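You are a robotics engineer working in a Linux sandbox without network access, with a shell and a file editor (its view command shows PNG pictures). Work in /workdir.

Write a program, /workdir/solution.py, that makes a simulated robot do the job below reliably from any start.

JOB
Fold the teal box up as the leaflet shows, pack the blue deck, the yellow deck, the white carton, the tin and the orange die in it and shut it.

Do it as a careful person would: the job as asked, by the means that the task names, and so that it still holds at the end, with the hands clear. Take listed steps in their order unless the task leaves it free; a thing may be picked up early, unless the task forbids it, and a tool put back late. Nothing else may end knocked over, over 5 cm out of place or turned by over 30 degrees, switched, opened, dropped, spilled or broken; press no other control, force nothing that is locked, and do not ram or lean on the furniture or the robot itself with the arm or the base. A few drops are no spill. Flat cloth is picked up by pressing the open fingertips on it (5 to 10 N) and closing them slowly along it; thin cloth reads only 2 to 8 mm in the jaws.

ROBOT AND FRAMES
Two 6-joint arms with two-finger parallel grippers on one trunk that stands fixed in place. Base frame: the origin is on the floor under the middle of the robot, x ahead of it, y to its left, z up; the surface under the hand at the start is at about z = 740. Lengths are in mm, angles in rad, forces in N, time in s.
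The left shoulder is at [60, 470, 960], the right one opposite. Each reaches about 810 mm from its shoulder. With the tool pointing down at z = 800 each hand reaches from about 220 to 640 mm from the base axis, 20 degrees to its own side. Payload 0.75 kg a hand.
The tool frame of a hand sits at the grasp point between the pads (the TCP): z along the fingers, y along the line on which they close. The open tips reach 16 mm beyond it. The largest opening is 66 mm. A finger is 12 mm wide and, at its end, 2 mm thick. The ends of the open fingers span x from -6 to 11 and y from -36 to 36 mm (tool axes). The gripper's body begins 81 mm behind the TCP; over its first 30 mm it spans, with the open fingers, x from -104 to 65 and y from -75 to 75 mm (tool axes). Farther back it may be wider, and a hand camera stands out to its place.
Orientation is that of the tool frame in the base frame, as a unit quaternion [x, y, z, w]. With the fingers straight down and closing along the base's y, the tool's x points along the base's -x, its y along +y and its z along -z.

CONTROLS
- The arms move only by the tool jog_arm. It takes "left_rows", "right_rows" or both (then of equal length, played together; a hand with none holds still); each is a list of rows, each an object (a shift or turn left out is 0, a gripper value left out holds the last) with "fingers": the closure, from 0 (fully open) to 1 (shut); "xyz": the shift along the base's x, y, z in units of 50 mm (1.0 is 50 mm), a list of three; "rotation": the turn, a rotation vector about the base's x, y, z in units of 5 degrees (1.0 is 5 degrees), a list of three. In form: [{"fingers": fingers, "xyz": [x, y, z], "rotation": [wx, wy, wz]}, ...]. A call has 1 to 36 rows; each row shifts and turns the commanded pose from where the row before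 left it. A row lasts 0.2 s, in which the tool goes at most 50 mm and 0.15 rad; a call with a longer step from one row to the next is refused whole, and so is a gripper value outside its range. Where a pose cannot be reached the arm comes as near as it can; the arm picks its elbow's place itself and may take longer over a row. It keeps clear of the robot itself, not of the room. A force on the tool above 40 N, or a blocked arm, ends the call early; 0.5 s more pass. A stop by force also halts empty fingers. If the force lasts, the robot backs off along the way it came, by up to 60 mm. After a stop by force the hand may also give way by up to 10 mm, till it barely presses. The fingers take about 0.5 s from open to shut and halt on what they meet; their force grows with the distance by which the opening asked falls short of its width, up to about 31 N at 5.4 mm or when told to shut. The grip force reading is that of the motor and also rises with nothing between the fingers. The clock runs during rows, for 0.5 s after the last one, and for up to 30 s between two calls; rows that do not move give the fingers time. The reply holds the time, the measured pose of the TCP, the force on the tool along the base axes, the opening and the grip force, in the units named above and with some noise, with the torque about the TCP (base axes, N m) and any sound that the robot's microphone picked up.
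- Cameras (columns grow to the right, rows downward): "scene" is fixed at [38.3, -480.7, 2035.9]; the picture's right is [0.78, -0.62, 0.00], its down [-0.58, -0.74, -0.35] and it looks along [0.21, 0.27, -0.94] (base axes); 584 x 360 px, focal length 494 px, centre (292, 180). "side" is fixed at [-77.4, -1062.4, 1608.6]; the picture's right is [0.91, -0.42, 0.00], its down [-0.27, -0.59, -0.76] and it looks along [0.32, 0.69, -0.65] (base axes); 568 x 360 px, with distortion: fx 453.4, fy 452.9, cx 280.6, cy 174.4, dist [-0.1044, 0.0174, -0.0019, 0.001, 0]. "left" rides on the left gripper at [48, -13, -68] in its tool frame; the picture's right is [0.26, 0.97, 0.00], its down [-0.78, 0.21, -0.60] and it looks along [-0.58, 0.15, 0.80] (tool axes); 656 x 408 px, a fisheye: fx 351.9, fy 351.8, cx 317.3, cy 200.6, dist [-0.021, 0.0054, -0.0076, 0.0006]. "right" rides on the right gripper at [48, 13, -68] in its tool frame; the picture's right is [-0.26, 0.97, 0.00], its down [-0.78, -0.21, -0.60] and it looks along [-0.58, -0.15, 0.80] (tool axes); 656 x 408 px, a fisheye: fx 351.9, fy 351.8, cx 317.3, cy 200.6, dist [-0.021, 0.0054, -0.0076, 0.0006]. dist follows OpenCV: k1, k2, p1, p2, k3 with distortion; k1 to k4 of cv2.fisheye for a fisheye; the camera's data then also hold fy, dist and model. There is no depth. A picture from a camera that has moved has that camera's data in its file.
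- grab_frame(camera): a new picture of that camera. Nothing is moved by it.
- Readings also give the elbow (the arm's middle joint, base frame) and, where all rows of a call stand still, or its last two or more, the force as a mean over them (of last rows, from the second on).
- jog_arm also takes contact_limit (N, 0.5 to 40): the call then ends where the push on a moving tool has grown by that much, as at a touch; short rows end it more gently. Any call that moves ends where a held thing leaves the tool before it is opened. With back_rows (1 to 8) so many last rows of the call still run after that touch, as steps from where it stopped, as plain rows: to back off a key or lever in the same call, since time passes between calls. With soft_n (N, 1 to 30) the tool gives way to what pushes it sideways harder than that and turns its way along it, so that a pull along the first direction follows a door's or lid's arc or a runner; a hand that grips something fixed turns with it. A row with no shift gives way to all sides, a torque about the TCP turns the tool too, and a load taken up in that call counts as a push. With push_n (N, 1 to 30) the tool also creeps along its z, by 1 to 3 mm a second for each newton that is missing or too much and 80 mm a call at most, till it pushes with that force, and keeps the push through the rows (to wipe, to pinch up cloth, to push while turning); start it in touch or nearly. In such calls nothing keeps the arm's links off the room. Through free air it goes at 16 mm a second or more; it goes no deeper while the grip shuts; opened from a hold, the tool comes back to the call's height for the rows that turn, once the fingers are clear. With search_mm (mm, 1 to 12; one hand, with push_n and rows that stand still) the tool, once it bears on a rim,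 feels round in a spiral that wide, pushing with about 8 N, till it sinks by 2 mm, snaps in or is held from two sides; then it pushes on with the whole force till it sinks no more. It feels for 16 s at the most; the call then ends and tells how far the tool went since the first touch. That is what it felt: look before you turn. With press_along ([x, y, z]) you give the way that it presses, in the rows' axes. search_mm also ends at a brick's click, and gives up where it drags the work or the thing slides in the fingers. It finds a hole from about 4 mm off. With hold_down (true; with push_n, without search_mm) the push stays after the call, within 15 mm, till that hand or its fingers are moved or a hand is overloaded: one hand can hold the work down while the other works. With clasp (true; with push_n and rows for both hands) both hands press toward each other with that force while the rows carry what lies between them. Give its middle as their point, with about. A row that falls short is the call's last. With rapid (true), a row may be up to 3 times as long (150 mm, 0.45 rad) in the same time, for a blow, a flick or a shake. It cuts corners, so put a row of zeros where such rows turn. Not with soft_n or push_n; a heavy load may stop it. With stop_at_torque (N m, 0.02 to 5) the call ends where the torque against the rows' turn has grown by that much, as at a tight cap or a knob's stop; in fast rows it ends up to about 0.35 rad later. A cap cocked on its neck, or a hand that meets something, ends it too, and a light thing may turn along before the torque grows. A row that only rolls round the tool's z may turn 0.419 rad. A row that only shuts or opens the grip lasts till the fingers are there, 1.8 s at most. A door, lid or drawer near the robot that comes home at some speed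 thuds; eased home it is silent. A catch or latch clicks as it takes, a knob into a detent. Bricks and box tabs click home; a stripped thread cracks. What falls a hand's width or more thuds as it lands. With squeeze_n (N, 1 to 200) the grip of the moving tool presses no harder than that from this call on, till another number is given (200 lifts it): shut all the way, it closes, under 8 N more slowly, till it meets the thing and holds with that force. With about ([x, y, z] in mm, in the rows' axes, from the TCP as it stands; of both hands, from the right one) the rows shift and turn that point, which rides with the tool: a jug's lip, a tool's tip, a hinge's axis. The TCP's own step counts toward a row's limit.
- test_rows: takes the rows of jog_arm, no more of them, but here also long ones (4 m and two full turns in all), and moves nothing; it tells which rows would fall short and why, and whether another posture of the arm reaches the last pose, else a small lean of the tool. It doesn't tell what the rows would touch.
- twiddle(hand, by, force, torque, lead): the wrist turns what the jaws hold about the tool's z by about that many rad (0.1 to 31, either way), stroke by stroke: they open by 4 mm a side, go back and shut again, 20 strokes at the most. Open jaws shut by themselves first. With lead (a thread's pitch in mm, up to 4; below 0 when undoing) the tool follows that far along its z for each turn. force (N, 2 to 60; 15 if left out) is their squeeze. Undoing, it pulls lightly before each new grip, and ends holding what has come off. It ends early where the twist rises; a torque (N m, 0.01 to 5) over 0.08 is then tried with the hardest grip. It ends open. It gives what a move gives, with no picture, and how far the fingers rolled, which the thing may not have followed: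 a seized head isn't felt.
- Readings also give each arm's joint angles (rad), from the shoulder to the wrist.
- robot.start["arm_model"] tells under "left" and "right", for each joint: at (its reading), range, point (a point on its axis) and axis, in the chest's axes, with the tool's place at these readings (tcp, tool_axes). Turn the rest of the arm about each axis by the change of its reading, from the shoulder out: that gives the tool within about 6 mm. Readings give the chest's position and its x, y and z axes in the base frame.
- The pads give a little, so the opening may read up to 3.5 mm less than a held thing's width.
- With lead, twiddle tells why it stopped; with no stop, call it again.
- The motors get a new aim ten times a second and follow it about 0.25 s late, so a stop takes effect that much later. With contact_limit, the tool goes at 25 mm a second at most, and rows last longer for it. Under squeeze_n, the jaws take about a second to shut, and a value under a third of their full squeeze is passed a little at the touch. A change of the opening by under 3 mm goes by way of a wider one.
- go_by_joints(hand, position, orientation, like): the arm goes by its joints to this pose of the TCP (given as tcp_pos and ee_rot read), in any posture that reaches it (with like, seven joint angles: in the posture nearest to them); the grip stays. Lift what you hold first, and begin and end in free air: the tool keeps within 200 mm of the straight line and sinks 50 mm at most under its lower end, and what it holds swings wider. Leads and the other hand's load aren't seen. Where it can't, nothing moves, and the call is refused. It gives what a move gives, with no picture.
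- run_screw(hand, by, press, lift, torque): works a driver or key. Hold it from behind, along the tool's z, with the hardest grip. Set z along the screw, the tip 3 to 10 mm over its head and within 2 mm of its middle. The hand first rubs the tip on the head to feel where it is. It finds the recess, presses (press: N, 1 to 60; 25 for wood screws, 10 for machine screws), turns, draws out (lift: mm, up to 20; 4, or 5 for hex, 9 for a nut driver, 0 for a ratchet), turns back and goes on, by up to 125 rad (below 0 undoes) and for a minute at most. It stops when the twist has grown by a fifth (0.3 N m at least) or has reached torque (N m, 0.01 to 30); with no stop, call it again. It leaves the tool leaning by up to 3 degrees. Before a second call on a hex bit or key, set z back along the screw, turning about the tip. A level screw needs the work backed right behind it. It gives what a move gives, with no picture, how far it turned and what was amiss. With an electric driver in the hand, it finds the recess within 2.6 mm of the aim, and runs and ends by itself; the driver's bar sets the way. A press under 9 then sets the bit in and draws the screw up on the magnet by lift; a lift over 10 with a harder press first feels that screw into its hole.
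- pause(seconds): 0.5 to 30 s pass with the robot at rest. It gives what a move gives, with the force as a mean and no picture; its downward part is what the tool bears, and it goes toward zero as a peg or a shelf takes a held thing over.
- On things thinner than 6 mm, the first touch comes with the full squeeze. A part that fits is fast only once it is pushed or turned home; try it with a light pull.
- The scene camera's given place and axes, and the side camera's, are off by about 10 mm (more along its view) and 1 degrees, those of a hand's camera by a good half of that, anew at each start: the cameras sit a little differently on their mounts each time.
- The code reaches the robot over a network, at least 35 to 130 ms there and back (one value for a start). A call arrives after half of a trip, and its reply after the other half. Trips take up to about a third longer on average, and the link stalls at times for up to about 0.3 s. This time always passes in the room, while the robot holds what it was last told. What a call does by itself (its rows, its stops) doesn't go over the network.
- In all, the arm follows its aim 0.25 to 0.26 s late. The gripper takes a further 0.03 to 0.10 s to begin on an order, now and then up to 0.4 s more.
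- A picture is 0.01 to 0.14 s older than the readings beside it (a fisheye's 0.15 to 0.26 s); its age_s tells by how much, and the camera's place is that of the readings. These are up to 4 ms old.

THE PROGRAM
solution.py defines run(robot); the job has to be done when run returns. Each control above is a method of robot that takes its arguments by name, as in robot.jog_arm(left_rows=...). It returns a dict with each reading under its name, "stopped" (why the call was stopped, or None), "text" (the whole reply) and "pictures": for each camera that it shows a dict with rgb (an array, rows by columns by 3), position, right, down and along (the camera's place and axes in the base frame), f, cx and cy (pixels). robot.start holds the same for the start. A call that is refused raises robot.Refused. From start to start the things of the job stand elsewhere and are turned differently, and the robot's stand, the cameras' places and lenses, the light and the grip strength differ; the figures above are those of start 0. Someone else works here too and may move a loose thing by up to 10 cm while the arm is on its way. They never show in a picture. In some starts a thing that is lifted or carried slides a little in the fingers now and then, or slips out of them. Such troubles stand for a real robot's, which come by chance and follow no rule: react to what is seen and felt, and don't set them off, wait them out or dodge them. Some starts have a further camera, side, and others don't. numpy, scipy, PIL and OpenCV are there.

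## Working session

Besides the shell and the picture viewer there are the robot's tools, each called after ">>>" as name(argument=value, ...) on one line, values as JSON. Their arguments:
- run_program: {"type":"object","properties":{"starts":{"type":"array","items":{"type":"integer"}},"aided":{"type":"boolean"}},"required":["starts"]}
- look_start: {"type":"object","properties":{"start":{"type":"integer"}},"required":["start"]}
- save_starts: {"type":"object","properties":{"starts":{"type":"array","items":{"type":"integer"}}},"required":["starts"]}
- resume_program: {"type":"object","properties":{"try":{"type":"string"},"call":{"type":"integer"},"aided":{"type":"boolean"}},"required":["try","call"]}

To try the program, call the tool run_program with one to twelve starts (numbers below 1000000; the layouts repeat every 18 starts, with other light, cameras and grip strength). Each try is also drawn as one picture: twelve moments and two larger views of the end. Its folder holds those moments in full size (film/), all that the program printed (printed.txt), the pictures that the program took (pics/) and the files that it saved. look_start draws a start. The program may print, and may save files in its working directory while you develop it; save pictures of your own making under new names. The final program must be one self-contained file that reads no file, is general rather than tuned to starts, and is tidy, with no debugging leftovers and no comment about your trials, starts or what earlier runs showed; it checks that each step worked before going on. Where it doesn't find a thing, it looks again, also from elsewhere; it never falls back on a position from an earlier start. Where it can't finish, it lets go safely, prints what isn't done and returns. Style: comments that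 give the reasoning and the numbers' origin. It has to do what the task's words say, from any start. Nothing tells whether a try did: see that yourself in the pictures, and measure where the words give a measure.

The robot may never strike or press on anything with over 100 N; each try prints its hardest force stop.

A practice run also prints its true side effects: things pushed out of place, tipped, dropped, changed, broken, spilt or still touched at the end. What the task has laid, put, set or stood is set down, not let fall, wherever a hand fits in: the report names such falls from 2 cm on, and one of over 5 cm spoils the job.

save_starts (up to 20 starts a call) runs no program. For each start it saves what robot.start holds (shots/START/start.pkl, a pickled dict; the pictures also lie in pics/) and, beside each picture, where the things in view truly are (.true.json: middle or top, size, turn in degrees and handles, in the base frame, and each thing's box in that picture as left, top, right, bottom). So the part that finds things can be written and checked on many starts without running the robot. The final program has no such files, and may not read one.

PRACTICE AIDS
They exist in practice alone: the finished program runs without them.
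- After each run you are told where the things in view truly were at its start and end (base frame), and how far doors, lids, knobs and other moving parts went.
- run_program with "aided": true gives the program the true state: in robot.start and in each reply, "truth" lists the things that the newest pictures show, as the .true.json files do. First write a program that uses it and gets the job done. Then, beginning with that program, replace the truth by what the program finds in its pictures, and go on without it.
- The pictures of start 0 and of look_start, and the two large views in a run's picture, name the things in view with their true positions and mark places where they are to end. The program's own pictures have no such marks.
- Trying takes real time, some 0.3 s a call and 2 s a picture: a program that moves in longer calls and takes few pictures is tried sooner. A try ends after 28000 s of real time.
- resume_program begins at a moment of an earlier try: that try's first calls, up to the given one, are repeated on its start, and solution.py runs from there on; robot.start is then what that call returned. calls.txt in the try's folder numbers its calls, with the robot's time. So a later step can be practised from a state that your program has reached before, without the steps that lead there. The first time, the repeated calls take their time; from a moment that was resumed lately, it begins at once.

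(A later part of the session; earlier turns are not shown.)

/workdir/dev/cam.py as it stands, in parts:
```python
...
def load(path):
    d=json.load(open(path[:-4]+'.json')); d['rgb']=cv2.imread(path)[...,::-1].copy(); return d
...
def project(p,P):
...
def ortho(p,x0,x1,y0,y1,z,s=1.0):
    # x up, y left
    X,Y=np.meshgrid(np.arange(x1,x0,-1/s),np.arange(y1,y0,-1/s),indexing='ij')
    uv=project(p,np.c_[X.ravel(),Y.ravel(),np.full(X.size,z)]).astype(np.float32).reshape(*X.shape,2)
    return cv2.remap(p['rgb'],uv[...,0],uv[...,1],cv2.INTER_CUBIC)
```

View /tmp/a.png

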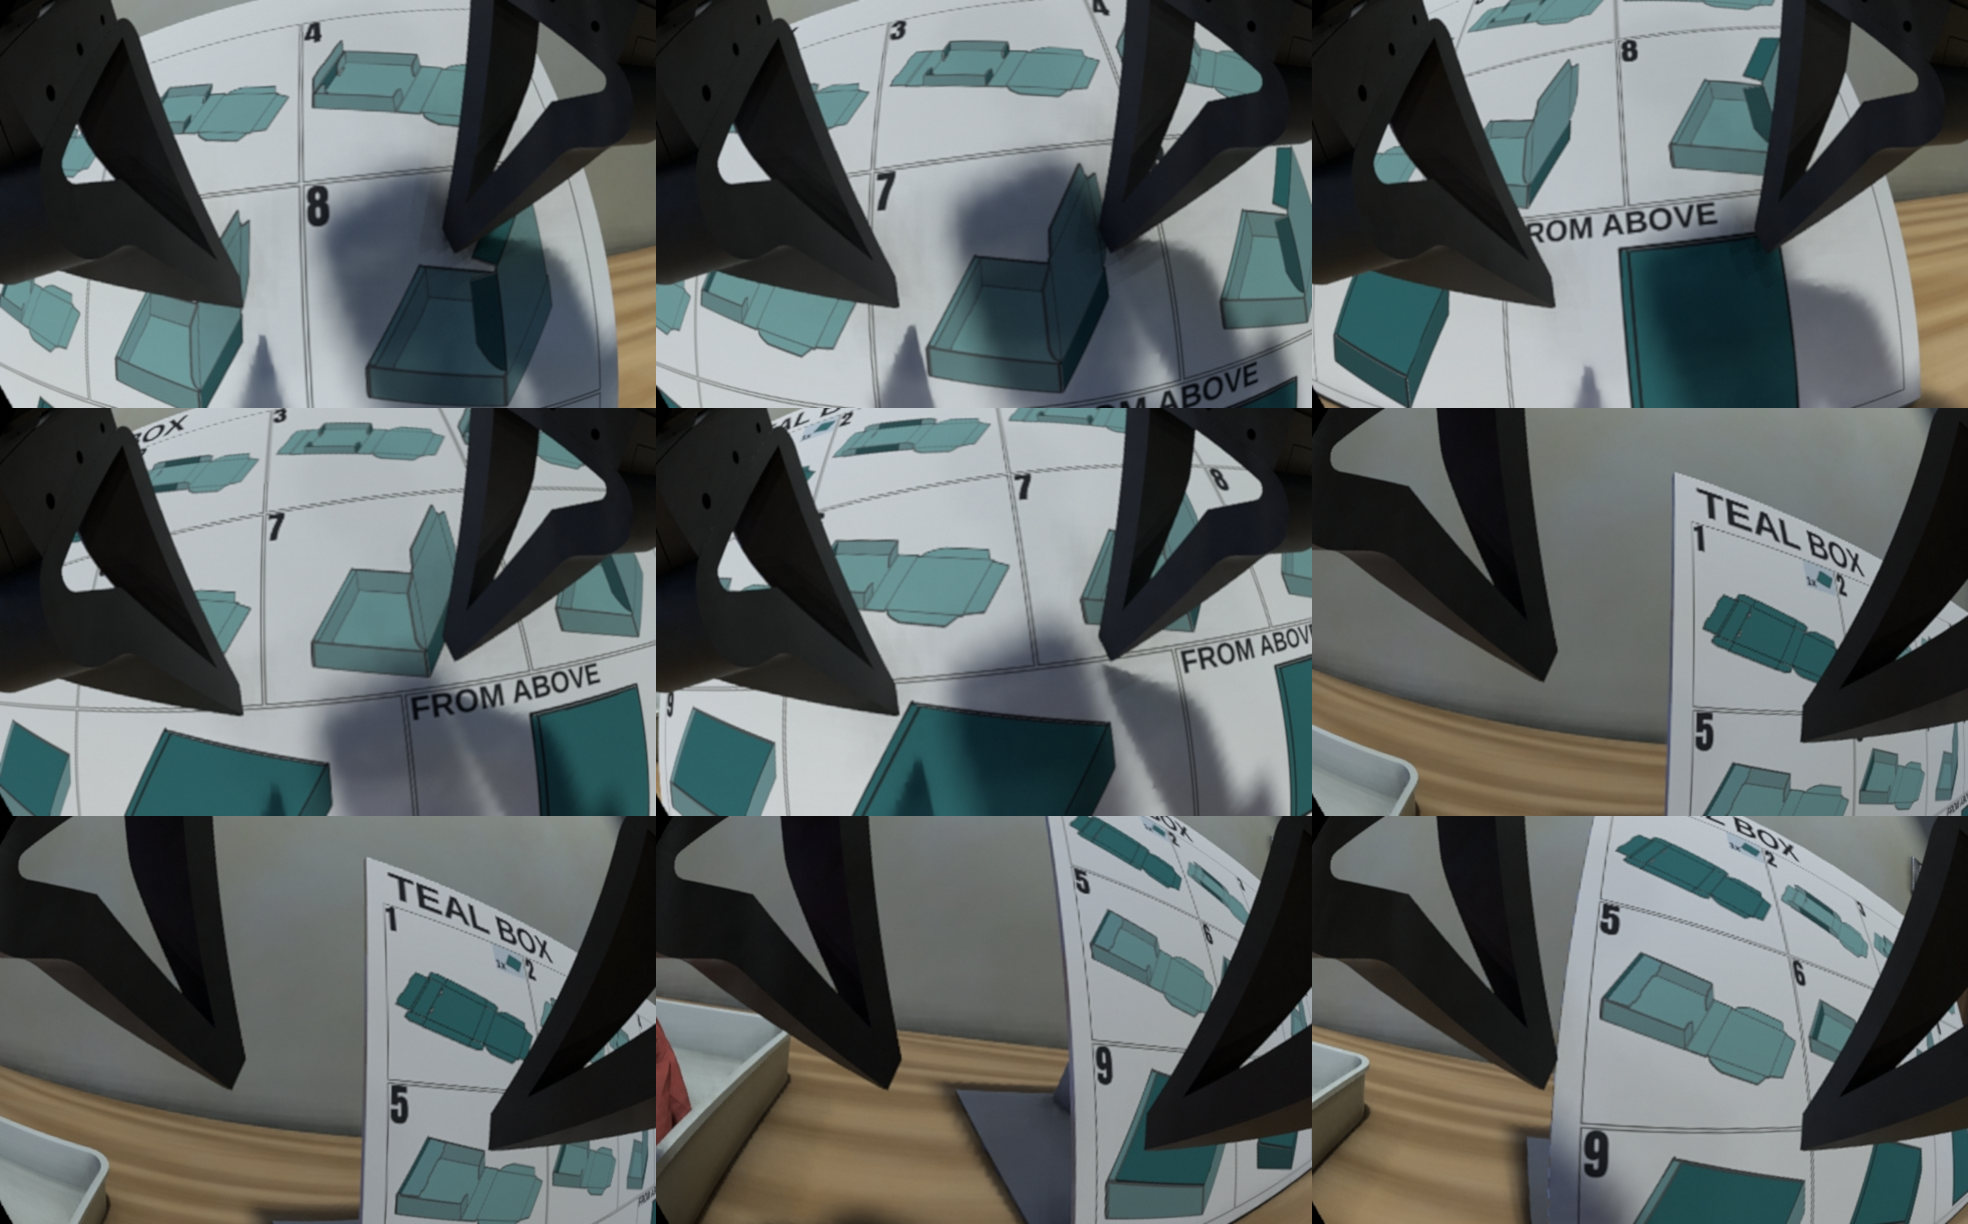

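```bash
cd /workdir && cat > solution.py <<'EOF'
import numpy as np, os, sys, time, pickle, json
from scipy.spatial.transform import Rotation as Rot
DOWN=Rot.from_quat([0,1,0,0])
class A:
    def __init__(s,robot):
        s.r=robot; s.last=robot.start
        s.cmd={h:(np.array(s.last[h+'_tcp_pos']),Rot.from_quat(s.last[h+'_ee_rot'])) for h in('left','right')}
    def go(s,h,p,R,f=None,**k):
        p0,R0=s.cmd[h]; p=np.array(p,float); w=(R*R0.inv()).as_rotvec()
        n=max(1,int(np.ceil(max(np.linalg.norm(p-p0)/40,np.linalg.norm(w)/0.12))))
        row={'xyz':list((p-p0)/n/50),'rotation':list(np.degrees(w)/n/5)}
        if f is not None: row['fingers']=f
        s.last=s.r.jog_arm(**{h+'_rows':[row]*n+[{}]},**k); s.cmd[h]=(p,R)
        print(h,p,'->',(s.last[h+'_tcp_pos']-p).round(1),np.degrees((Rot.from_quat(s.last[h+'_ee_rot'])*R.inv()).as_rotvec()).round(1),s.last[h+'_wrist_force'],s.last['time'],s.last['stopped'],[k for k in s.last if 'short' in k])
def E(*a):
    R=DOWN
    for ax,d in a: R=Rot.from_euler(ax,d,degrees=True)*R
    return R
def run(robot):
    a=A(robot); T={}; log=[]
    def grab(c):
        r=robot.grab_frame(camera=c)
        for t in r['truth'] if isinstance(r['truth'],list) else r['truth']['things']: T[t['name']]=t
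        log.append((c,a.last,r))
        return r
    a.go('left',[300,400,1020],DOWN)
    for p in ([350,-130,900],[350,-260,900],[350,-400,900],[350,-520,900]):
        a.go('right',p,E(('y',30)))
        r=grab('right')
    print(r.keys(), r['truth'])
    for p in ([380,-500,800],[380,-400,800],[380,-320,800],[380,-230,800],[380,-130,800],[380,-80,800],[260,-80,800],[260,-150,800],[260,-320,800],[260,-420,800],[260,-520,800]):
        a.go('right',p,E(('y',10)))
        r=grab('right')
    a.go('right',[350,-300,900],DOWN,f=1)
    grab('right');grab('side');grab('scene')
    a.go('right',[350,-300,900],DOWN,f=0.5)
    grab('right')
    a.go('right',[150,-750,1000],DOWN,f=0)
    grab('side');grab('scene')
    for n,t in T.items(): print({k:v for k,v in t.items() if k!='box'})
    pickle.dump(log,open('log.pkl','wb'))
EOF
```

```text
(no output)
```

>>> run_program(starts=[0], aided=true)

```text
start 0: the program ran to its end; ended at 32 s after 40 calls; force stops 0; side effects: none; picture: runs/004_start0/film.png
truly, at the start (base frame, mm): teal box middle [360.0, -231.0, 741.0], turned -180.0 degrees; blue deck middle [529.0, 149.0, 758.0], turned -88.0 degrees; teal box inside top [360.0, -233.0, 743.0], turned -180.0 degrees; yellow deck middle [528.0, 53.0, 758.0], turned -95.0 degrees; white carton middle [428.0, 54.0, 762.0], turned -86.0 degrees; tin middle [429.0, 150.0, 761.0], turned -91.0 degrees; orange die middle [338.0, 103.0, 761.0], turned -77.0 degrees; teal box front wall middle [360.0, -128.0, 741.0], turned to -0.0 degrees (shut 90.0, open 0.0); teal box wall top middle [360.0, -103.0, 741.0], turned to -0.0 degrees (shut 90.0, open 0.0); teal box inner wall middle [360.0, -79.0, 741.0], turned to 0.0 degrees (shut 90.0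, open 0.0); teal box right front ear middle [242.0, -126.0, 741.0], turned to -0.0 degrees (shut 90.0, open 0.0); red parts board middle [433.0, 102.0, 744.0], turned -91.0 degrees; teal box right side middle [242.0, -232.0, 741.0], turned to 0.0 degrees (shut 90.0, open 0.0); teal box left front ear middle [478.0, -126.0, 741.0], turned to -0.0 degrees (shut 90.0, open 0.0); teal box left side middle [478.0, -231.0, 741.0], turned to 0.0 degrees (shut 90.0, open 0.0); teal box back wall middle [360.0, -335.0, 741.0], turned to -0.0 degrees (shut 90.0, open 0.0)
truly, at the end (base frame, mm): teal box middle [360.0, -231.0, 741.0], turned -180.0 degrees; blue deck middle [529.0, 149.0, 758.0], turned -88.0 degrees; teal box inside top [360.0, -233.0, 743.0], turned -180.0 degrees; yellow deck middle [528.0, 53.0, 758.0], turned -95.0 degrees; white carton middle [428.0, 54.0, 762.0], turned -86.0 degrees; tin middle [429.0, 150.0, 761.0], turned -91.0 degrees; orange die middle [338.0, 103.0, 761.0], turned -77.0 degrees; teal box lid flap middle [361.0, -526.0, 741.0], turned to 0.0 degrees (shut 90.0, open 0.0); teal box right lid wing middle [252.0, -436.0, 741.0], turned to 0.0 degrees (shut 90.0, open 0.0); red parts board middle [433.0, 102.0, 744.0], turned -91.0 degrees
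truly, parts that move: teal box front wall turns from 90 (shut) to 0 (open) degrees: -0 at the start, -0 to -0 on the way, -0 at the end; teal box wall top turns from 90 (shut) to 0 (open) degrees: -0 at the start, -0 to -0 on the way, -0 at the end; teal box inner wall turns from 90 (shut) to 0 (open) degrees: 0 at the start, 0 to 0 on the way, 0 at the end; teal box right front ear turns from 90 (shut) to 0 (open) degrees: -0 at the start, -0 to -0 on the way, -0 at the end; teal box right side turns from 90 (shut) to 0 (open) degrees: 0 at the start, 0 to 0 on the way, 0 at the end; teal box left front ear turns from 90 (shut) to 0 (open) degrees: -0 at the start, -0 to -0 on the way, -0 at the end; teal box left side turns from 90 (shut) to 0 (open) degrees: 0 at the start, 0 to 0 on the way, 0 at the end; teal box back wall turns from 90 (shut) to 0 (open) degrees: -0 at the start, -0 to -0 on the way, -0 at the end
xis': [1.0, 0.0, 0.0], 'pivot': [360.0, -100.0, 741.0], 'now': 0.0, 'shut_open': [90.0, 0.0]}
{'name': 'teal box right front ear', 'centre': [242.0, -126.0, 741.0], 'handles': [[246.0, -105.0, 741.0]], 'moves': 'turns', 'axis': [1.0, 0.0, 0.0], 'pivot': [241.0, -153.0, 741.0], 'now': -0.0, 'shut_open': [90.0, 0.0]}
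{'name': 'teal box left front ear', 'centre': [478.0, -126.0, 741.0], 'handles': [[469.0, -105.0, 741.0]], 'moves': 'turns', 'axis': [1.0, 0.0, 0.0], 'pivot': [479.0, -153.0, 741.0], 'now': -0.0, 'shut_open': [90.0, 0.0]}
{'name': 'teal box right side', 'centre': [242.0, -232.0, 741.0], 'moves': 'turns', 'axis': [0.0, 1.0, 0.0], 'pivot': [264.0, -232.0, 741.0], 'now': 0.0, 'shut_open': [90.0, 0.0]}
{'name': 'teal box left side', 'centre': [478.0, -231.0, 741.0], 'moves': 'turns', 'axis': [0.0, -1.0, 0.0], 'pivot': [457.0, -231.0, 741.0], 'now': 0.0, 'shut_open': [90.0, 0.0]}
{'name': 'teal box back wall', 'centre': [360.0, -335.0, 741.0], 'moves': 'turns', 'axis': [-1.0, 0.0, 0.0], 'pivot': [360.0, -313.0, 741.0], 'now': -0.0, 'shut_open': [90.0, 0.0]}
{'name': 'teal box right back ear', 'centre': [242.0, -334.0, 741.0], 'handles': [[247.0, -352.0, 741.0]], 'moves': 'turns', 'axis': [-1.0, 0.0, 0.0], 'pivot': [241.0, -310.0, 741.0], 'now': 0.0, 'shut_open': [90.0, 0.0]}
{'name': 'teal box left back ear', 'centre': [478.0, -334.0, 741.0], 'handles': [[469.0, -352.0, 741.0]], 'moves': 'turns', 'axis': [-1.0, 0.0, 0.0], 'pivot': [479.0, -309.0, 741.0], 'now': 0.0, 'shut_open': [90.0, 0.0]}
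{'name': 'teal box lid', 'centre': [360.0, -433.0, 741.0], 'moves': 'turns', 'axis': [-1.0, 0.0, 0.0], 'pivot': [360.0, -356.0, 741.0], 'now': 0.0, 'shut_open': [90.0, 0.0]}
{'name': 'teal box right lid wing', 'centre': [252.0, -436.0, 741.0], 'handles': [[241.0, -445.0, 741.0]], 'moves': 'turns', 'axis': [0.0, 1.0, 0.0], 'pivot': [268.0, -433.0, 741.0], 'now': 0.0, 'shut_open': [90.0, 0.0]}
{'name': 'teal box left lid wing', 'centre': [469.0, -435.0, 741.0], 'handles': [[479.0, -445.0, 741.0]], 'moves': 'turns', 'axis': [0.0, -1.0, 0.0], 'pivot': [452.0, -433.0, 741.0], 'now': 0.0, 'shut_open': [90.0, 0.0]}
{'name': 'teal box lid flap', 'centre': [361.0, -526.0, 741.0], 'handles': [[361.0, -536.0, 741.0]], 'moves': 'turns', 'axis': [-1.0, 0.0, 0.0], 'pivot': [361.0, -509.0, 741.0], 'now': 0.0, 'shut_open': [90.0, 0.0]}
{'name': 'red parts board', 'centre': [433.0, 102.0, 744.0], 'size': [200.0, 300.0, 9.0], 'yaw': -91.0, 'tilt': 0, 'foot_top_z': [740.0, 749.0]}
```

```bash
cd /workdir; cut -c1-250 runs/004_start0/printed.txt | head -24; python3 -c "
import sys; sys.path.insert(0,'dev')
from cam import *
log=pickle.load(open('runs/004_start0/log.pkl','rb'))
ims=[cv2.rotate(r['pictures'][c]['rgb'],cv2.ROTATE_180) for c,l,r in log if c=='right']
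cv2.imwrite('/tmp/a.png',np.vstack([np.hstack(ims[4+i*3:4+i*3+3]) for i in range(4)])[...,::-1])
os=[ortho(r['pictures'][c],190,530,-580,-20,743,1.5) for c,l,r in log[:4]]
cv2.imwrite('/tmp/b.png',np.vstack([np.hstack(os[:2]),np.hstack(os[2:])])[...,::-1])
"
```

```text
left [ 300.  400. 1020.] -> [ 1.8 -1.   3.7] [-0.7  0.1  0. ] [2.8, -0.7, 1.4] 2.2 None []
right [ 350. -130.  900.] -> [-3.  -2.5  2.3] [-0.2 -0.2 -0.4] [-4.2, -2.5, -0.5] 4.0 None []
right [ 350. -260.  900.] -> [-2.8  0.2 -2.3] [-0.1  0.7 -0.7] [3.2, 2.2, -0.8] 5.6 None []
right [ 350. -400.  900.] -> [-0.2 -0.2 -0.3] [ 0.5  0.6 -0.7] [2.9, 0.8, -2.1] 7.3 None []
right [ 350. -520.  900.] -> [-2.5  0.3  1.6] [ 1.   0.6 -0.6] [-0.3, -0.7, -1.3] 8.7 None []
dict_keys(['stopped', 'text', 'taken', 'truth', 'pictures']) [{'name': 'teal box', 'centre': [360.0, -231.0, 741.0], 'size': [193.0, 163.0, 3.0], 'yaw': -180.0, 'tilt': 0, 'foot_top_z': [740.0, 743.0]}, {'name': 'blue deck', 'centre': [529.0, 149.0, 
right [ 380. -500.  800.] -> [-2.3 -1.9 10.2] [ 0.9 -0.5 -0.3] [0.7, -1.0, 2.2] 10.2 None []
right [ 380. -400.  800.] -> [-4.6 -3.7  6.4] [ 0.6  0.1 -0.2] [-3.0, -1.1, -0.2] 11.6 None []
right [ 380. -320.  800.] -> [-3.9 -5.6  5.2] [ 0.3 -0.  -0.1] [-2.5, -1.1, 0.1] 12.8 None []
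right [ 380. -230.  800.] -> [-3.5 -4.7  3.6] [ 0.2 -0.  -0.1] [-3.4, -1.3, 0.2] 14.3 None []
right [ 380. -130.  800.] -> [-3.4 -5.3  0.6] [-0.  -0.  -0.1] [-3.0, -2.0, 0.3] 15.8 None []
right [380. -80. 800.] -> [-1.8 -5.3  0.3] [-0.2 -0.1 -0.2] [-3.2, -3.5, 1.3] 17.0 None []
right [260. -80. 800.] -> [-1.5 -5.2 -6.6] [-0.9 -0.   0.1] [2.1, 4.5, -1.1] 18.4 None []
right [ 260. -150.  800.] -> [-3.4 -2.2  0.3] [-0.6 -0.  -0.3] [1.7, 2.7, -1.6] 19.7 None []
right [ 260. -320.  800.] -> [-1.4  0.4  5.3] [ 0.3  0.1 -0.5] [0.6, 1.3, -0.8] 21.5 None []
right [ 260. -420.  800.] -> [-2.2  0.3  6. ] [ 0.7 -0.  -0.4] [1.4, 0.4, -1.3] 23.0 None []
right [ 260. -520.  800.] -> [-2.9  3.5  5.2] [ 1.  -0.2 -0.4] [-2.6, 0.8, 1.4] 24.4 None []
right [ 350. -300.  900.] -> [-5.6 -2.1  3.5] [0.5 0.1 0. ] [-3.1, -1.7, -0.1] 26.7 None []
right [ 350. -300.  900.] -> [-5.5 -2.1  3.7] [ 0.3  0.1 -0.1] [-3.1, -1.6, -0.6] 28.1 None []
right [ 150. -750. 1000.] -> [2.1 4.7 3.8] [ 1.9 -0.6 -0.1] [-0.2, 1.7, -1.2] 31.5 None []
{'name': 'teal box', 'centre': [360.0, -231.0, 741.0], 'size': [193.0, 163.0, 3.0], 'yaw': -180.0, 'tilt': 0, 'foot_top_z': [740.0, 743.0]}
{'name': 'blue deck', 'centre': [529.0, 149.0, 758.0], 'size': [53.0, 73.0, 19.0], 'yaw': -88.0, 'tilt': 0, 'foot_top_z': [749.0, 768.0]}
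{'name': 'teal box inside', 'top': [360.0, -233.0, 743.0], 'size': [166.0, 126.0], 'yaw': -180.0}
{'name': 'yellow deck', 'centre': [528.0, 53.0, 758.0], 'size': [53.0, 73.0, 19.0], 'yaw': -95.0, 'tilt': 0, 'foot_top_z': [749.0, 768.0]}
```

View /tmp/a.png

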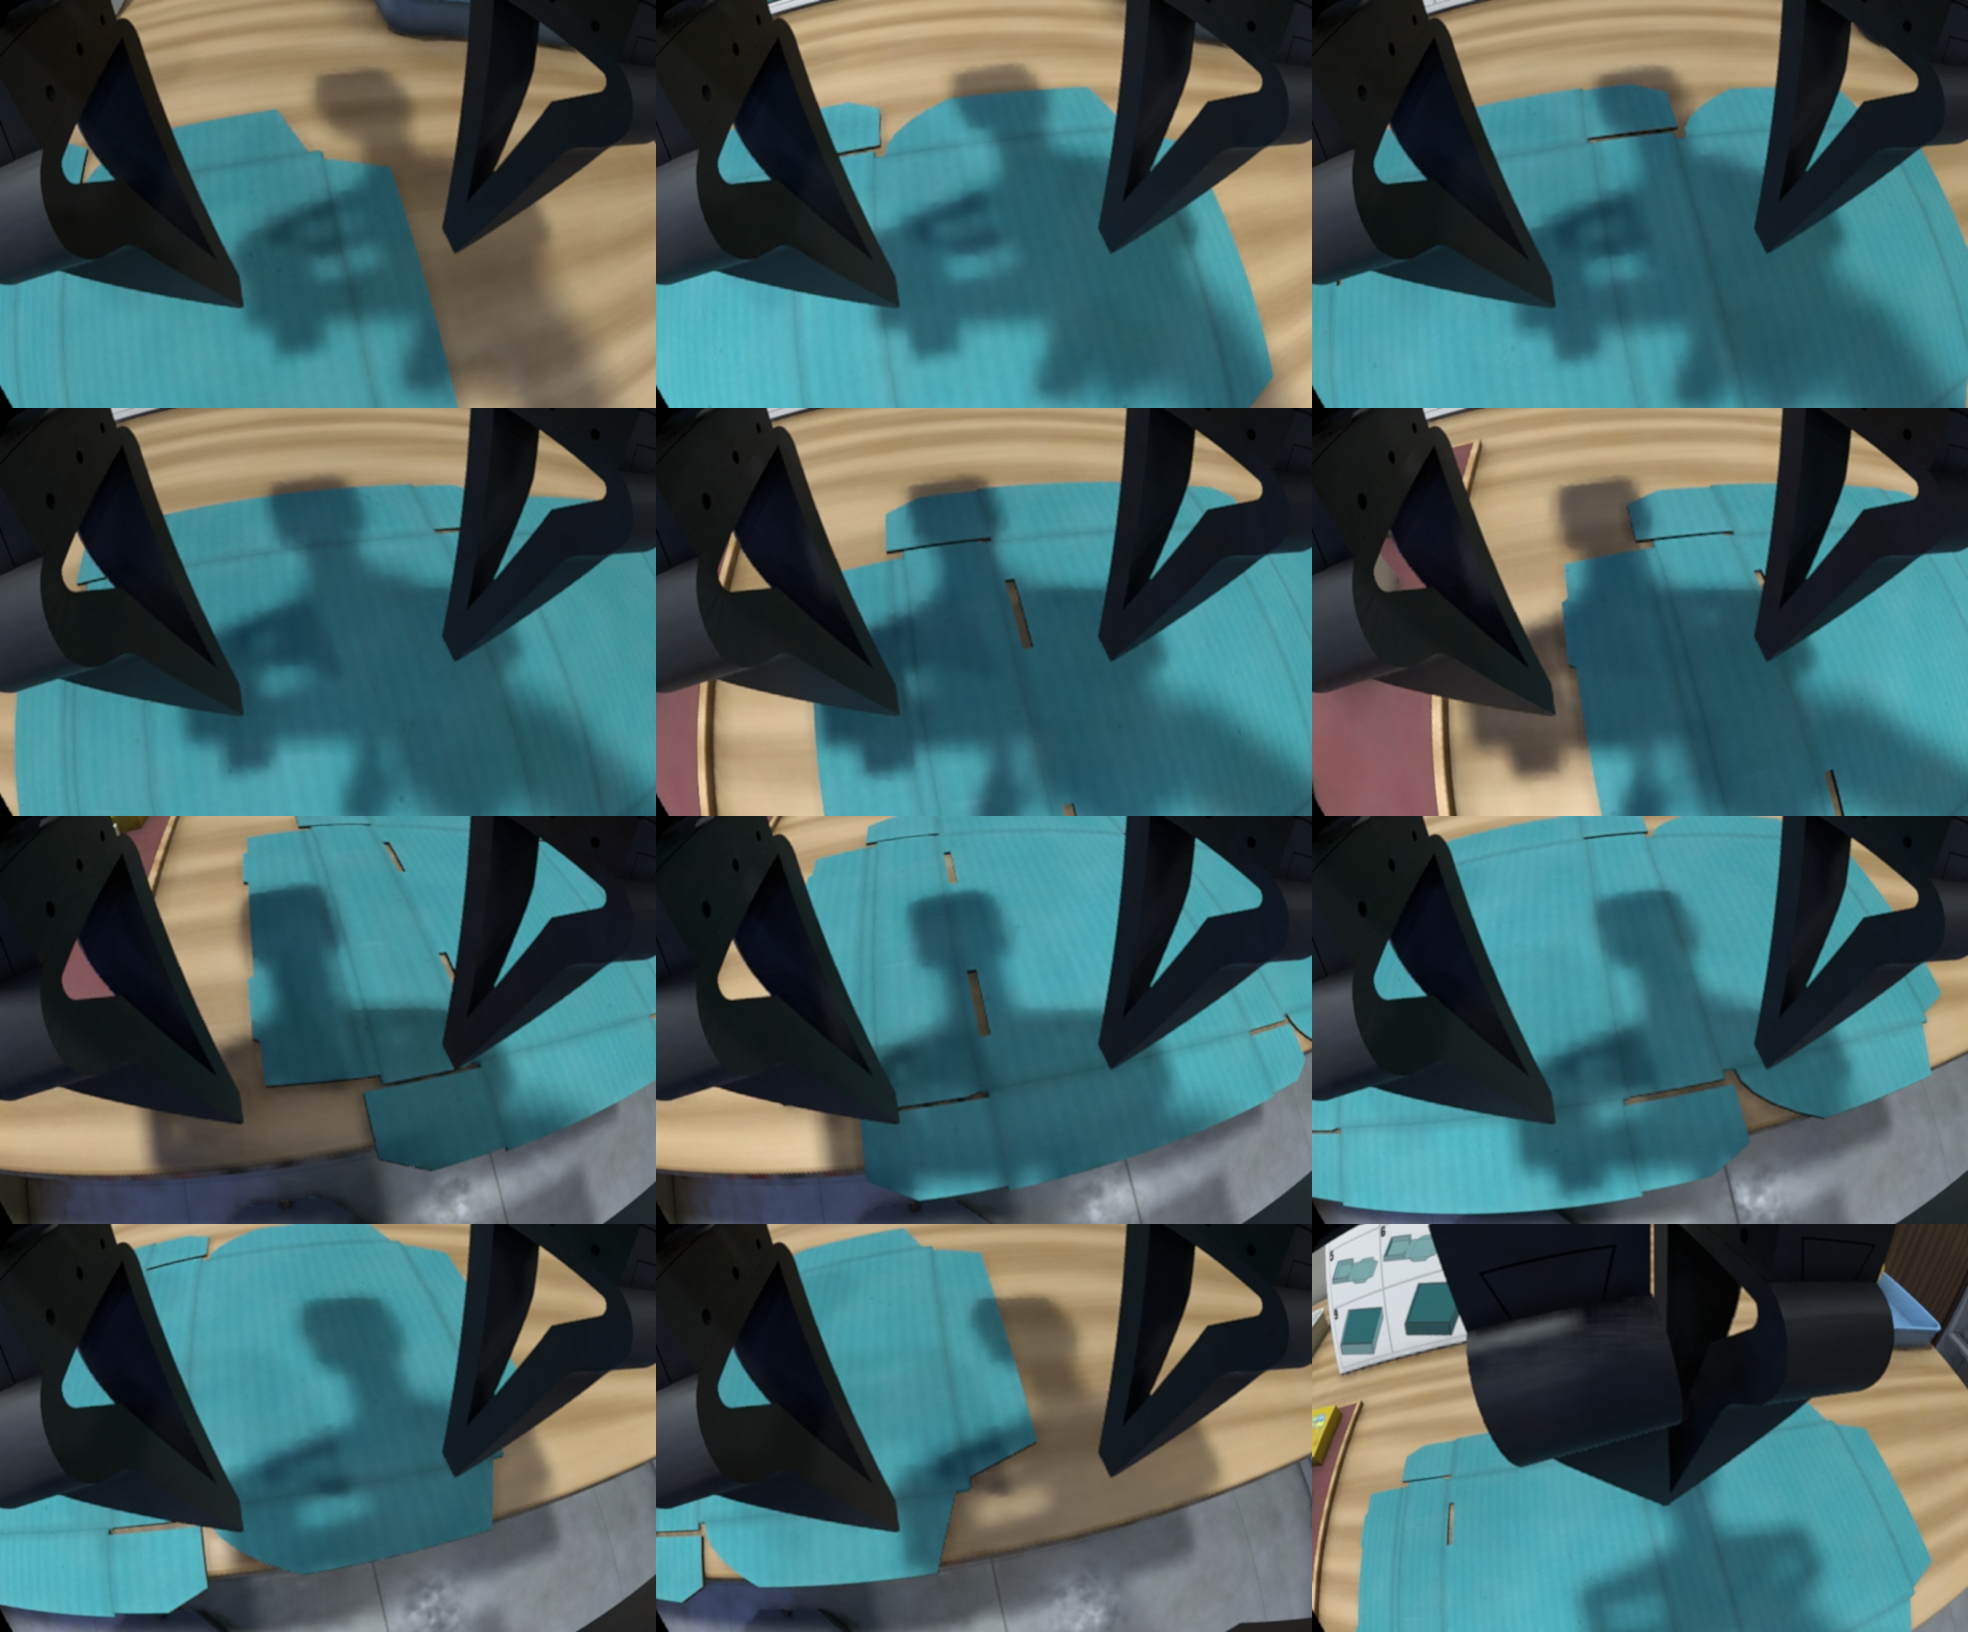

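View /tmp/b.png

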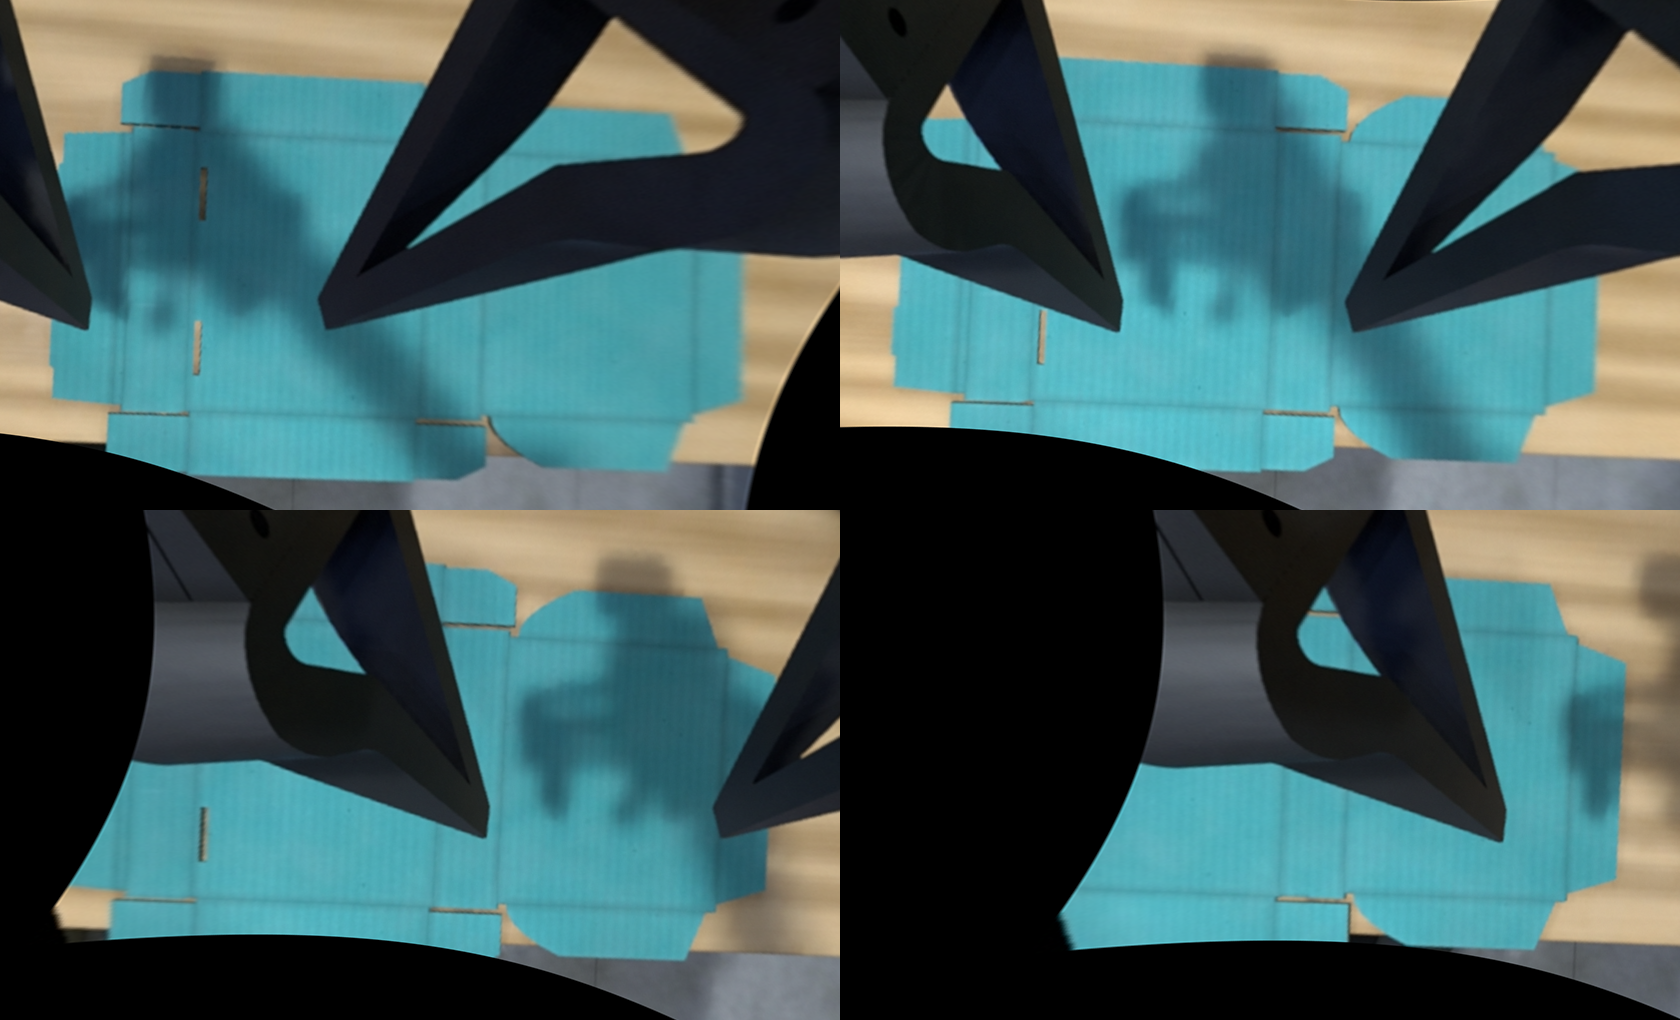

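```bash
cd /workdir; cat > dev/fit0.py <<'EOF'
import sys; sys.path.insert(0,'dev')
from cam import *
from scipy.spatial.transform import Rotation as Rot
from scipy.optimize import least_squares
from scipy.ndimage import map_coordinates, gaussian_filter1d
log=pickle.load(open('runs/004_start0/log.pkl','rb'))
pics=[r['pictures'][c] for c,l,r in log if c=='right'][:15]
half=[(0,171.5),(34,171.5),(34,174),(69,174),(69,171.5),(91,171.5),(91,131),(95,125),(97,133),(130,133),(138,115),(138,79),(139.5,79),(139.5,-79),(138,-79),(138,-106),(130,-124),(97,-124),(93,-128),(112,-139),(129,-165),(129,-259),(92,-270),(92,-277),(87,-277),(78,-311),(0,-311)]
use=[0,2,4,5,8,9,10,12,14,15,16,18,19,20,21,24,25]
O=np.array([360.2,-231.4,742.5])
def samples(half,step=4):
    P=[];N=[];I=[]
    for i in use:
        a,b=np.array(half[i],float),np.array(half[i+1],float); L=np.linalg.norm(b-a); d=(b-a)/L
        for t in np.arange(2.5,L-2,step):
            for s in (1,-1):
                P.append([(a+d*t)[0]*s,(a+d*t)[1],0]); N.append([-d[1]*s,d[0],0]); I.append(i)
    return np.array(P)+O,np.array(N),np.array(I)
def moved(p,x):
    q=dict(p); R=Rot.from_rotvec(x[:3]).as_matrix(); 
    for k in('right','down','along'): q[k]=R@np.array(p[k])
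    q['position']=np.array(p['position'])+x[3:]; return q
def measure(p,P,N,rad):
    im=p['rgb'].astype(float); f=(im[...,1]+im[...,2])/2-im[...,0]; v=im.mean(2)
    uv=project(p,P); T=np.cross(N,[0,0,1]); t=project(p,P+T)-uv; t/=np.linalg.norm(t,axis=1)[:,None]
    n=np.c_[t[:,1],-t[:,0]]; n*=np.sign(((project(p,P+N)-uv)*n).sum(1))[:,None]
    s=np.arange(-rad-4,rad+4.1,0.5); q=uv[:,None]+n[:,None]*s[None,:,None]
    F=map_coordinates(f,[q[...,1],q[...,0]],order=1,cval=np.nan); V=map_coordinates(v,[q[...,1],q[...,0]],order=1,cval=np.nan)
    G=-gaussian_filter1d(np.nan_to_num(F),2,axis=1,order=1)[:,8:-8]; k=G.argmax(1); r=np.arange(len(P))
    ok=(G[r,k]>4)&(F[r,k+2]>20)&(F[r,k+14]<15)&(V[r,k+14]>55)&~np.isnan(F).any(1)
    return uv+n*s[k+8][:,None],n,ok
def fit(p,P,N,x=None):
    x=np.zeros(6) if x is None else x
    for rad in (30,20,12,6,4,3):
        m,n,ok=measure(moved(p,x),P,N,rad)
        f=lambda x:np.r_[((project(moved(p,x),P[ok])-m[ok])*n[ok]).sum(1),x[:3]/0.05,x[3:]/10]
        x=least_squares(f,x,loss='cauchy',f_scale=max(1,rad/5),x_scale=[.01]*3+[1]*3).x
    return x,ok.sum(),np.median(np.abs(f(x)))
if __name__=='__main__':
    P,N,I=samples(half); acc=0;wt=0; xs=[]
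    for p in pics:
        x,n,e=fit(p,P,N,np.array([0,0,0,0,0,0.]) if not xs else xs[-1]); xs.append(x); print(np.degrees(x[:3]).round(2),x[3:].round(1),n,round(e,2))
    pickle.dump(xs,open('/tmp/xs.pkl','wb'))
    os=[ortho(moved(p,x),O[0]-150,O[0]+150,O[1]-320,O[1]+185,O[2],3).astype(float) for p,x in zip(pics,xs)]
    a=np.array(os); w=(a.mean(3)>60)*1.0+1e-4
    m=(a*w[...,None]).sum(0)/w.sum(0)[...,None]
    cv2.imwrite('/tmp/a.png',m[...,::-1])
EOF
python3 dev/fit0.py
```

```text
[-1.43 -2.46  2.12] [-3.3  2.8  5.3] 258 0.5
[-2.21 -1.68  2.49] [-1.7 10.3  5.7] 220 0.58
[-2.43 -0.51  2.54] [ 1.3 11.3 10.9] 155 0.5
[-1.36  0.71  2.53] [ 5.1  5.1 13.9] 114 0.47
[-0.22 -2.17  4.4 ] [-5.6 -2.1  4.8] 78 0.3
[-1.27 -1.21  4.06] [-6.   3.7 10.3] 97 0.51
[-0.67 -2.16  5.2 ] [-12.2   1.9  11.1] 82 0.47
[0.   0.43 4.89] [ 6.  -6.3  8.2] 89 0.09
[0.93 0.89 5.39] [ -1.2 -11.6  18.8] 76 0.17
[-1.45 -3.25  2.57] [-5.4  1.6  1.8] 89 0.46
[ 0.75 -0.89  3.27] [ 0.4 -3.2  9.4] 94 0.48
[-0.96 -1.45  3.31] [-1.   1.4  5.8] 90 0.39
[-0.91  0.72  2.88] [ 3.3  7.7 13. ] 123 0.49
[-0.78  0.94  3.75] [ 0.4  3.7 14.9] 105 0.4
[-0.91 -0.04  3.69] [-2.8  2.6  9.9] 114 0.11[ WARN:0@8.190] global loadsave.cpp:1063 imwrite_ Unsupported depth image for selected encoder is fallbacked to CV_8U.
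```

View /tmp/a.png

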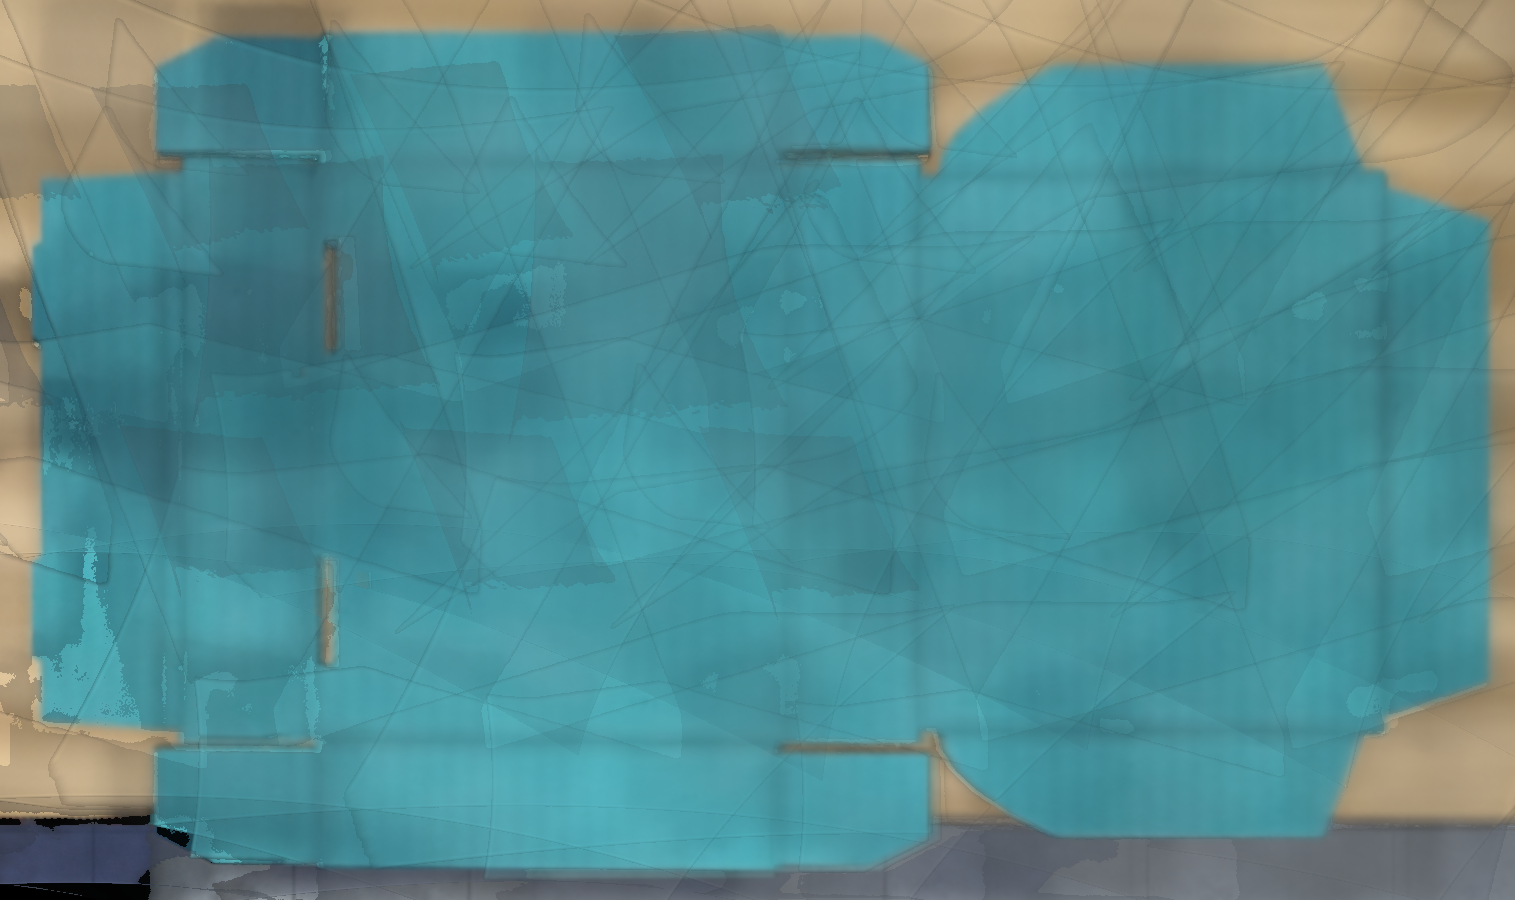

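```bash
cd /workdir; cat > dev/kin.py <<'EOF'
import numpy as np
from scipy.spatial.transform import Rotation as Rot
class Kin:
    def __init__(s,start,h):
        m=start['arm_model'][h]; J=[0,1,3,4,5,6]
        s.q0=np.array(m['at'])[J]; s.lim=np.array(m['range'])[J]
        o=np.array(start['chest position']); s.pt=np.array(m['point'])[J]+o; s.ax=np.array(m['axis'])[J]
        s.ax/=np.linalg.norm(s.ax,axis=1)[:,None]
        s.p0=np.array(m['tcp'])+o; s.R0=Rot.from_matrix(np.array(m['tool_axes']).T).as_matrix()
    def fk(s,q,jac=False):
        R=np.eye(3); t=np.zeros(3); A=[];P=[]
        for i in range(6):
            A.append(R@s.ax[i]); P.append(R@s.pt[i]+t)
            Ri=Rot.from_rotvec(s.ax[i]*(q[i]-s.q0[i])).as_matrix()
            t=t+R@(s.pt[i]-Ri@s.pt[i]); R=R@Ri
        p=R@s.p0+t; R=R@s.R0
        if jac:
            A=np.array(A);P=np.array(P)
            return p,R,np.vstack([np.cross(A,p-P).T,A.T])
        return p,R
    def ik(s,p,R,q):
        q=np.array(q,float)
        for _ in range(50):
            p1,R1,J=s.fk(q,True); e=np.r_[p-p1,200*Rot.from_matrix(R@R1.T).as_rotvec()]
            if np.abs(e).max()<1e-3: break
            J[3:]*=200; d=np.linalg.solve(J.T@J+25*np.eye(6),J.T@e); q+=d*min(1,0.4/np.abs(d).max())
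        return q
def q6(r,h): return np.array(r[h+'_joint angles'])[[0,1,3,4,5,6]]
EOF
python3 -c "
import sys; sys.path.insert(0,'dev')
from cam import *; from kin import *
np.set_printoptions(suppress=True,linewidth=160)
log=pickle.load(open('runs/004_start0/log.pkl','rb'))
st=pickle.load(open('shots/0/start.pkl','rb'))
k=Kin(st,'right')
DOWN=Rot.from_quat([0,1,0,0])
cm=[(p,30) for p in ([350,-130,900],[350,-260,900],[350,-400,900],[350,-520,900])]+[(p,10) for p in ([380,-500,800],[380,-400,800],[380,-320,800],[380,-230,800],[380,-130,800],[380,-80,800],[260,-80,800],[260,-150,800],[260,-320,800],[260,-420,800],[260,-520,800])]
qp=q6(st,'right')
for (c,l,r),(p,a) in zip(log,cm):
    q=q6(l,'right'); pp,R=k.fk(q)
    qc=k.ik(np.array(p,float),(Rot.from_euler('y',a,degrees=True)*DOWN).as_matrix(),q)
    print((pp-l['right_tcp_pos']).round(1),'dq',np.degrees(q-qp).round(0),'err mrad',((q-qc)*1000).round(0)); qp=q
# finger pictures
ims=[]
for s in (0,1,2,3):
    st=pickle.load(open(f'shots/{s}/start.pkl','rb'))
    ims.append(np.hstack([cv2.resize((255*(st['pictures'][h]['rgb'][60:300,130:530]/255.)**0.5).astype(np.uint8),None,fx=2,fy=2,interpolation=cv2.INTER_CUBIC) for h in ('left','right')]))
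    for h in ('left','right'):
        p=st['pictures'][h]; R=Rot.from_quat(st[h+'_ee_rot']).as_matrix()
        print(h,(R.T@(np.array(p['position'])-st[h+'_tcp_pos'])).round(1),(R.T@p['along']).round(3),p['f'],p['cx'],p['cy'],st[h+'_opening'])
cv2.imwrite('/tmp/a.png',np.vstack(ims[:3])[...,::-1])
"
```

```text
[ 0.3 -0.3 -0.3] dq [-10.  25. -11.  19.   8. -11.] err mrad [  0. -19.  25.  -2.  -9.   8.]
[-0.4 -0.  -0.2] dq [-13. -13.  23.  -5.  -6. -14.] err mrad [ 0.  2. 11.  8. -3.  8.]
[-0.1  0.3 -0.4] dq [-19.  -7.  12.  -9.  -1. -17.] err mrad [-6.  6. -2. 10.  5. -2.]
[-0.5  0.  -0.1] dq [-18.  -1.   1.  -8.   0. -15.] err mrad [-10.  -2.   2.  15.  13.  -8.]
[-0.5  0.4 -0. ] dq [  2.   2.  13.   3. -36.   1.] err mrad [-14. -35.  11.  19.  18. -22.]
[-0.1 -0.2 -0.5] dq [16.  1. -1.  3. -0. 14.] err mrad [-15. -27.  19.  11.   9. -19.]
[-0.1 -0.1 -0. ] dq [12.  3. -5.  2.  2. 10.] err mrad [-14. -27.  25.   7.   1. -16.]
[ 0.1 -0.1 -0.1] dq [ 12.   6. -11.   2.   4.  11.] err mrad [ -7. -23.  27.   4.  -7.  -7.]
[-0.2 -0.2 -0.2] dq [ 10.  10. -18.   1.   7.  10.] err mrad [ -3. -19.  35.   0. -15.  -3.]
[ 0.3  0.1 -0.1] dq [  4.   7. -13.   0.   6.   5.] err mrad [ -3. -18.  33.  -3. -16.  -2.]
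[-0.5  0.3 -0.1] dq [ 12. -11.  23.   2. -12.   9.] err mrad [  1.   7.  16.  -7. -10.   3.]
[-0.1 -0.  -0. ] dq [-5. -9. 15.  0. -6. -6.] err mrad [ 6. -6.  9. -6.  3. 17.]
[-0.   0.3 -0.2] dq [-21. -16.  27.  -2.  -9. -21.] err mrad [  1. -19.   2.   6.  16.   4.]
[-0.5  0.  -0.1] dq [-21.  -6.   8.  -4.  -2. -18.] err mrad [ -8. -28.   6.  17.  22. -12.]
[ 0.1 -0.1  0. ] dq [-24.   0.   0.  -6.  -0. -19.] err mrad [ -5. -28.   9.  29.  18. -21.]
left [ 48.  -13.  -67.6] [-0.577  0.153  0.802] 351.9 317.3 200.6 66.2
right [ 48.1  12.5 -67.9] [-0.578 -0.153  0.802] 351.9 317.3 200.6 65.9
left [ 47.  -12.8 -67.7] [-0.577  0.151  0.802] 351.9 317.3 200.6 65.9
right [ 47.4  12.4 -67.9] [-0.577 -0.154  0.802] 351.9 317.3 200.6 65.9
left [ 48.1 -11.9 -67.5] [-0.578  0.15   0.802] 351.9 317.3 200.6 66.1
right [ 47.3  13.1 -67.8] [-0.577 -0.154  0.802] 351.9 317.3 200.6 66.1
left [ 48.1 -12.9 -67.7] [-0.577  0.151  0.803] 351.9 317.3 200.6 66.0
right [ 47.5  12.6 -67.7] [-0.576 -0.155  0.803] 351.9 317.3 200.6 66.0
```

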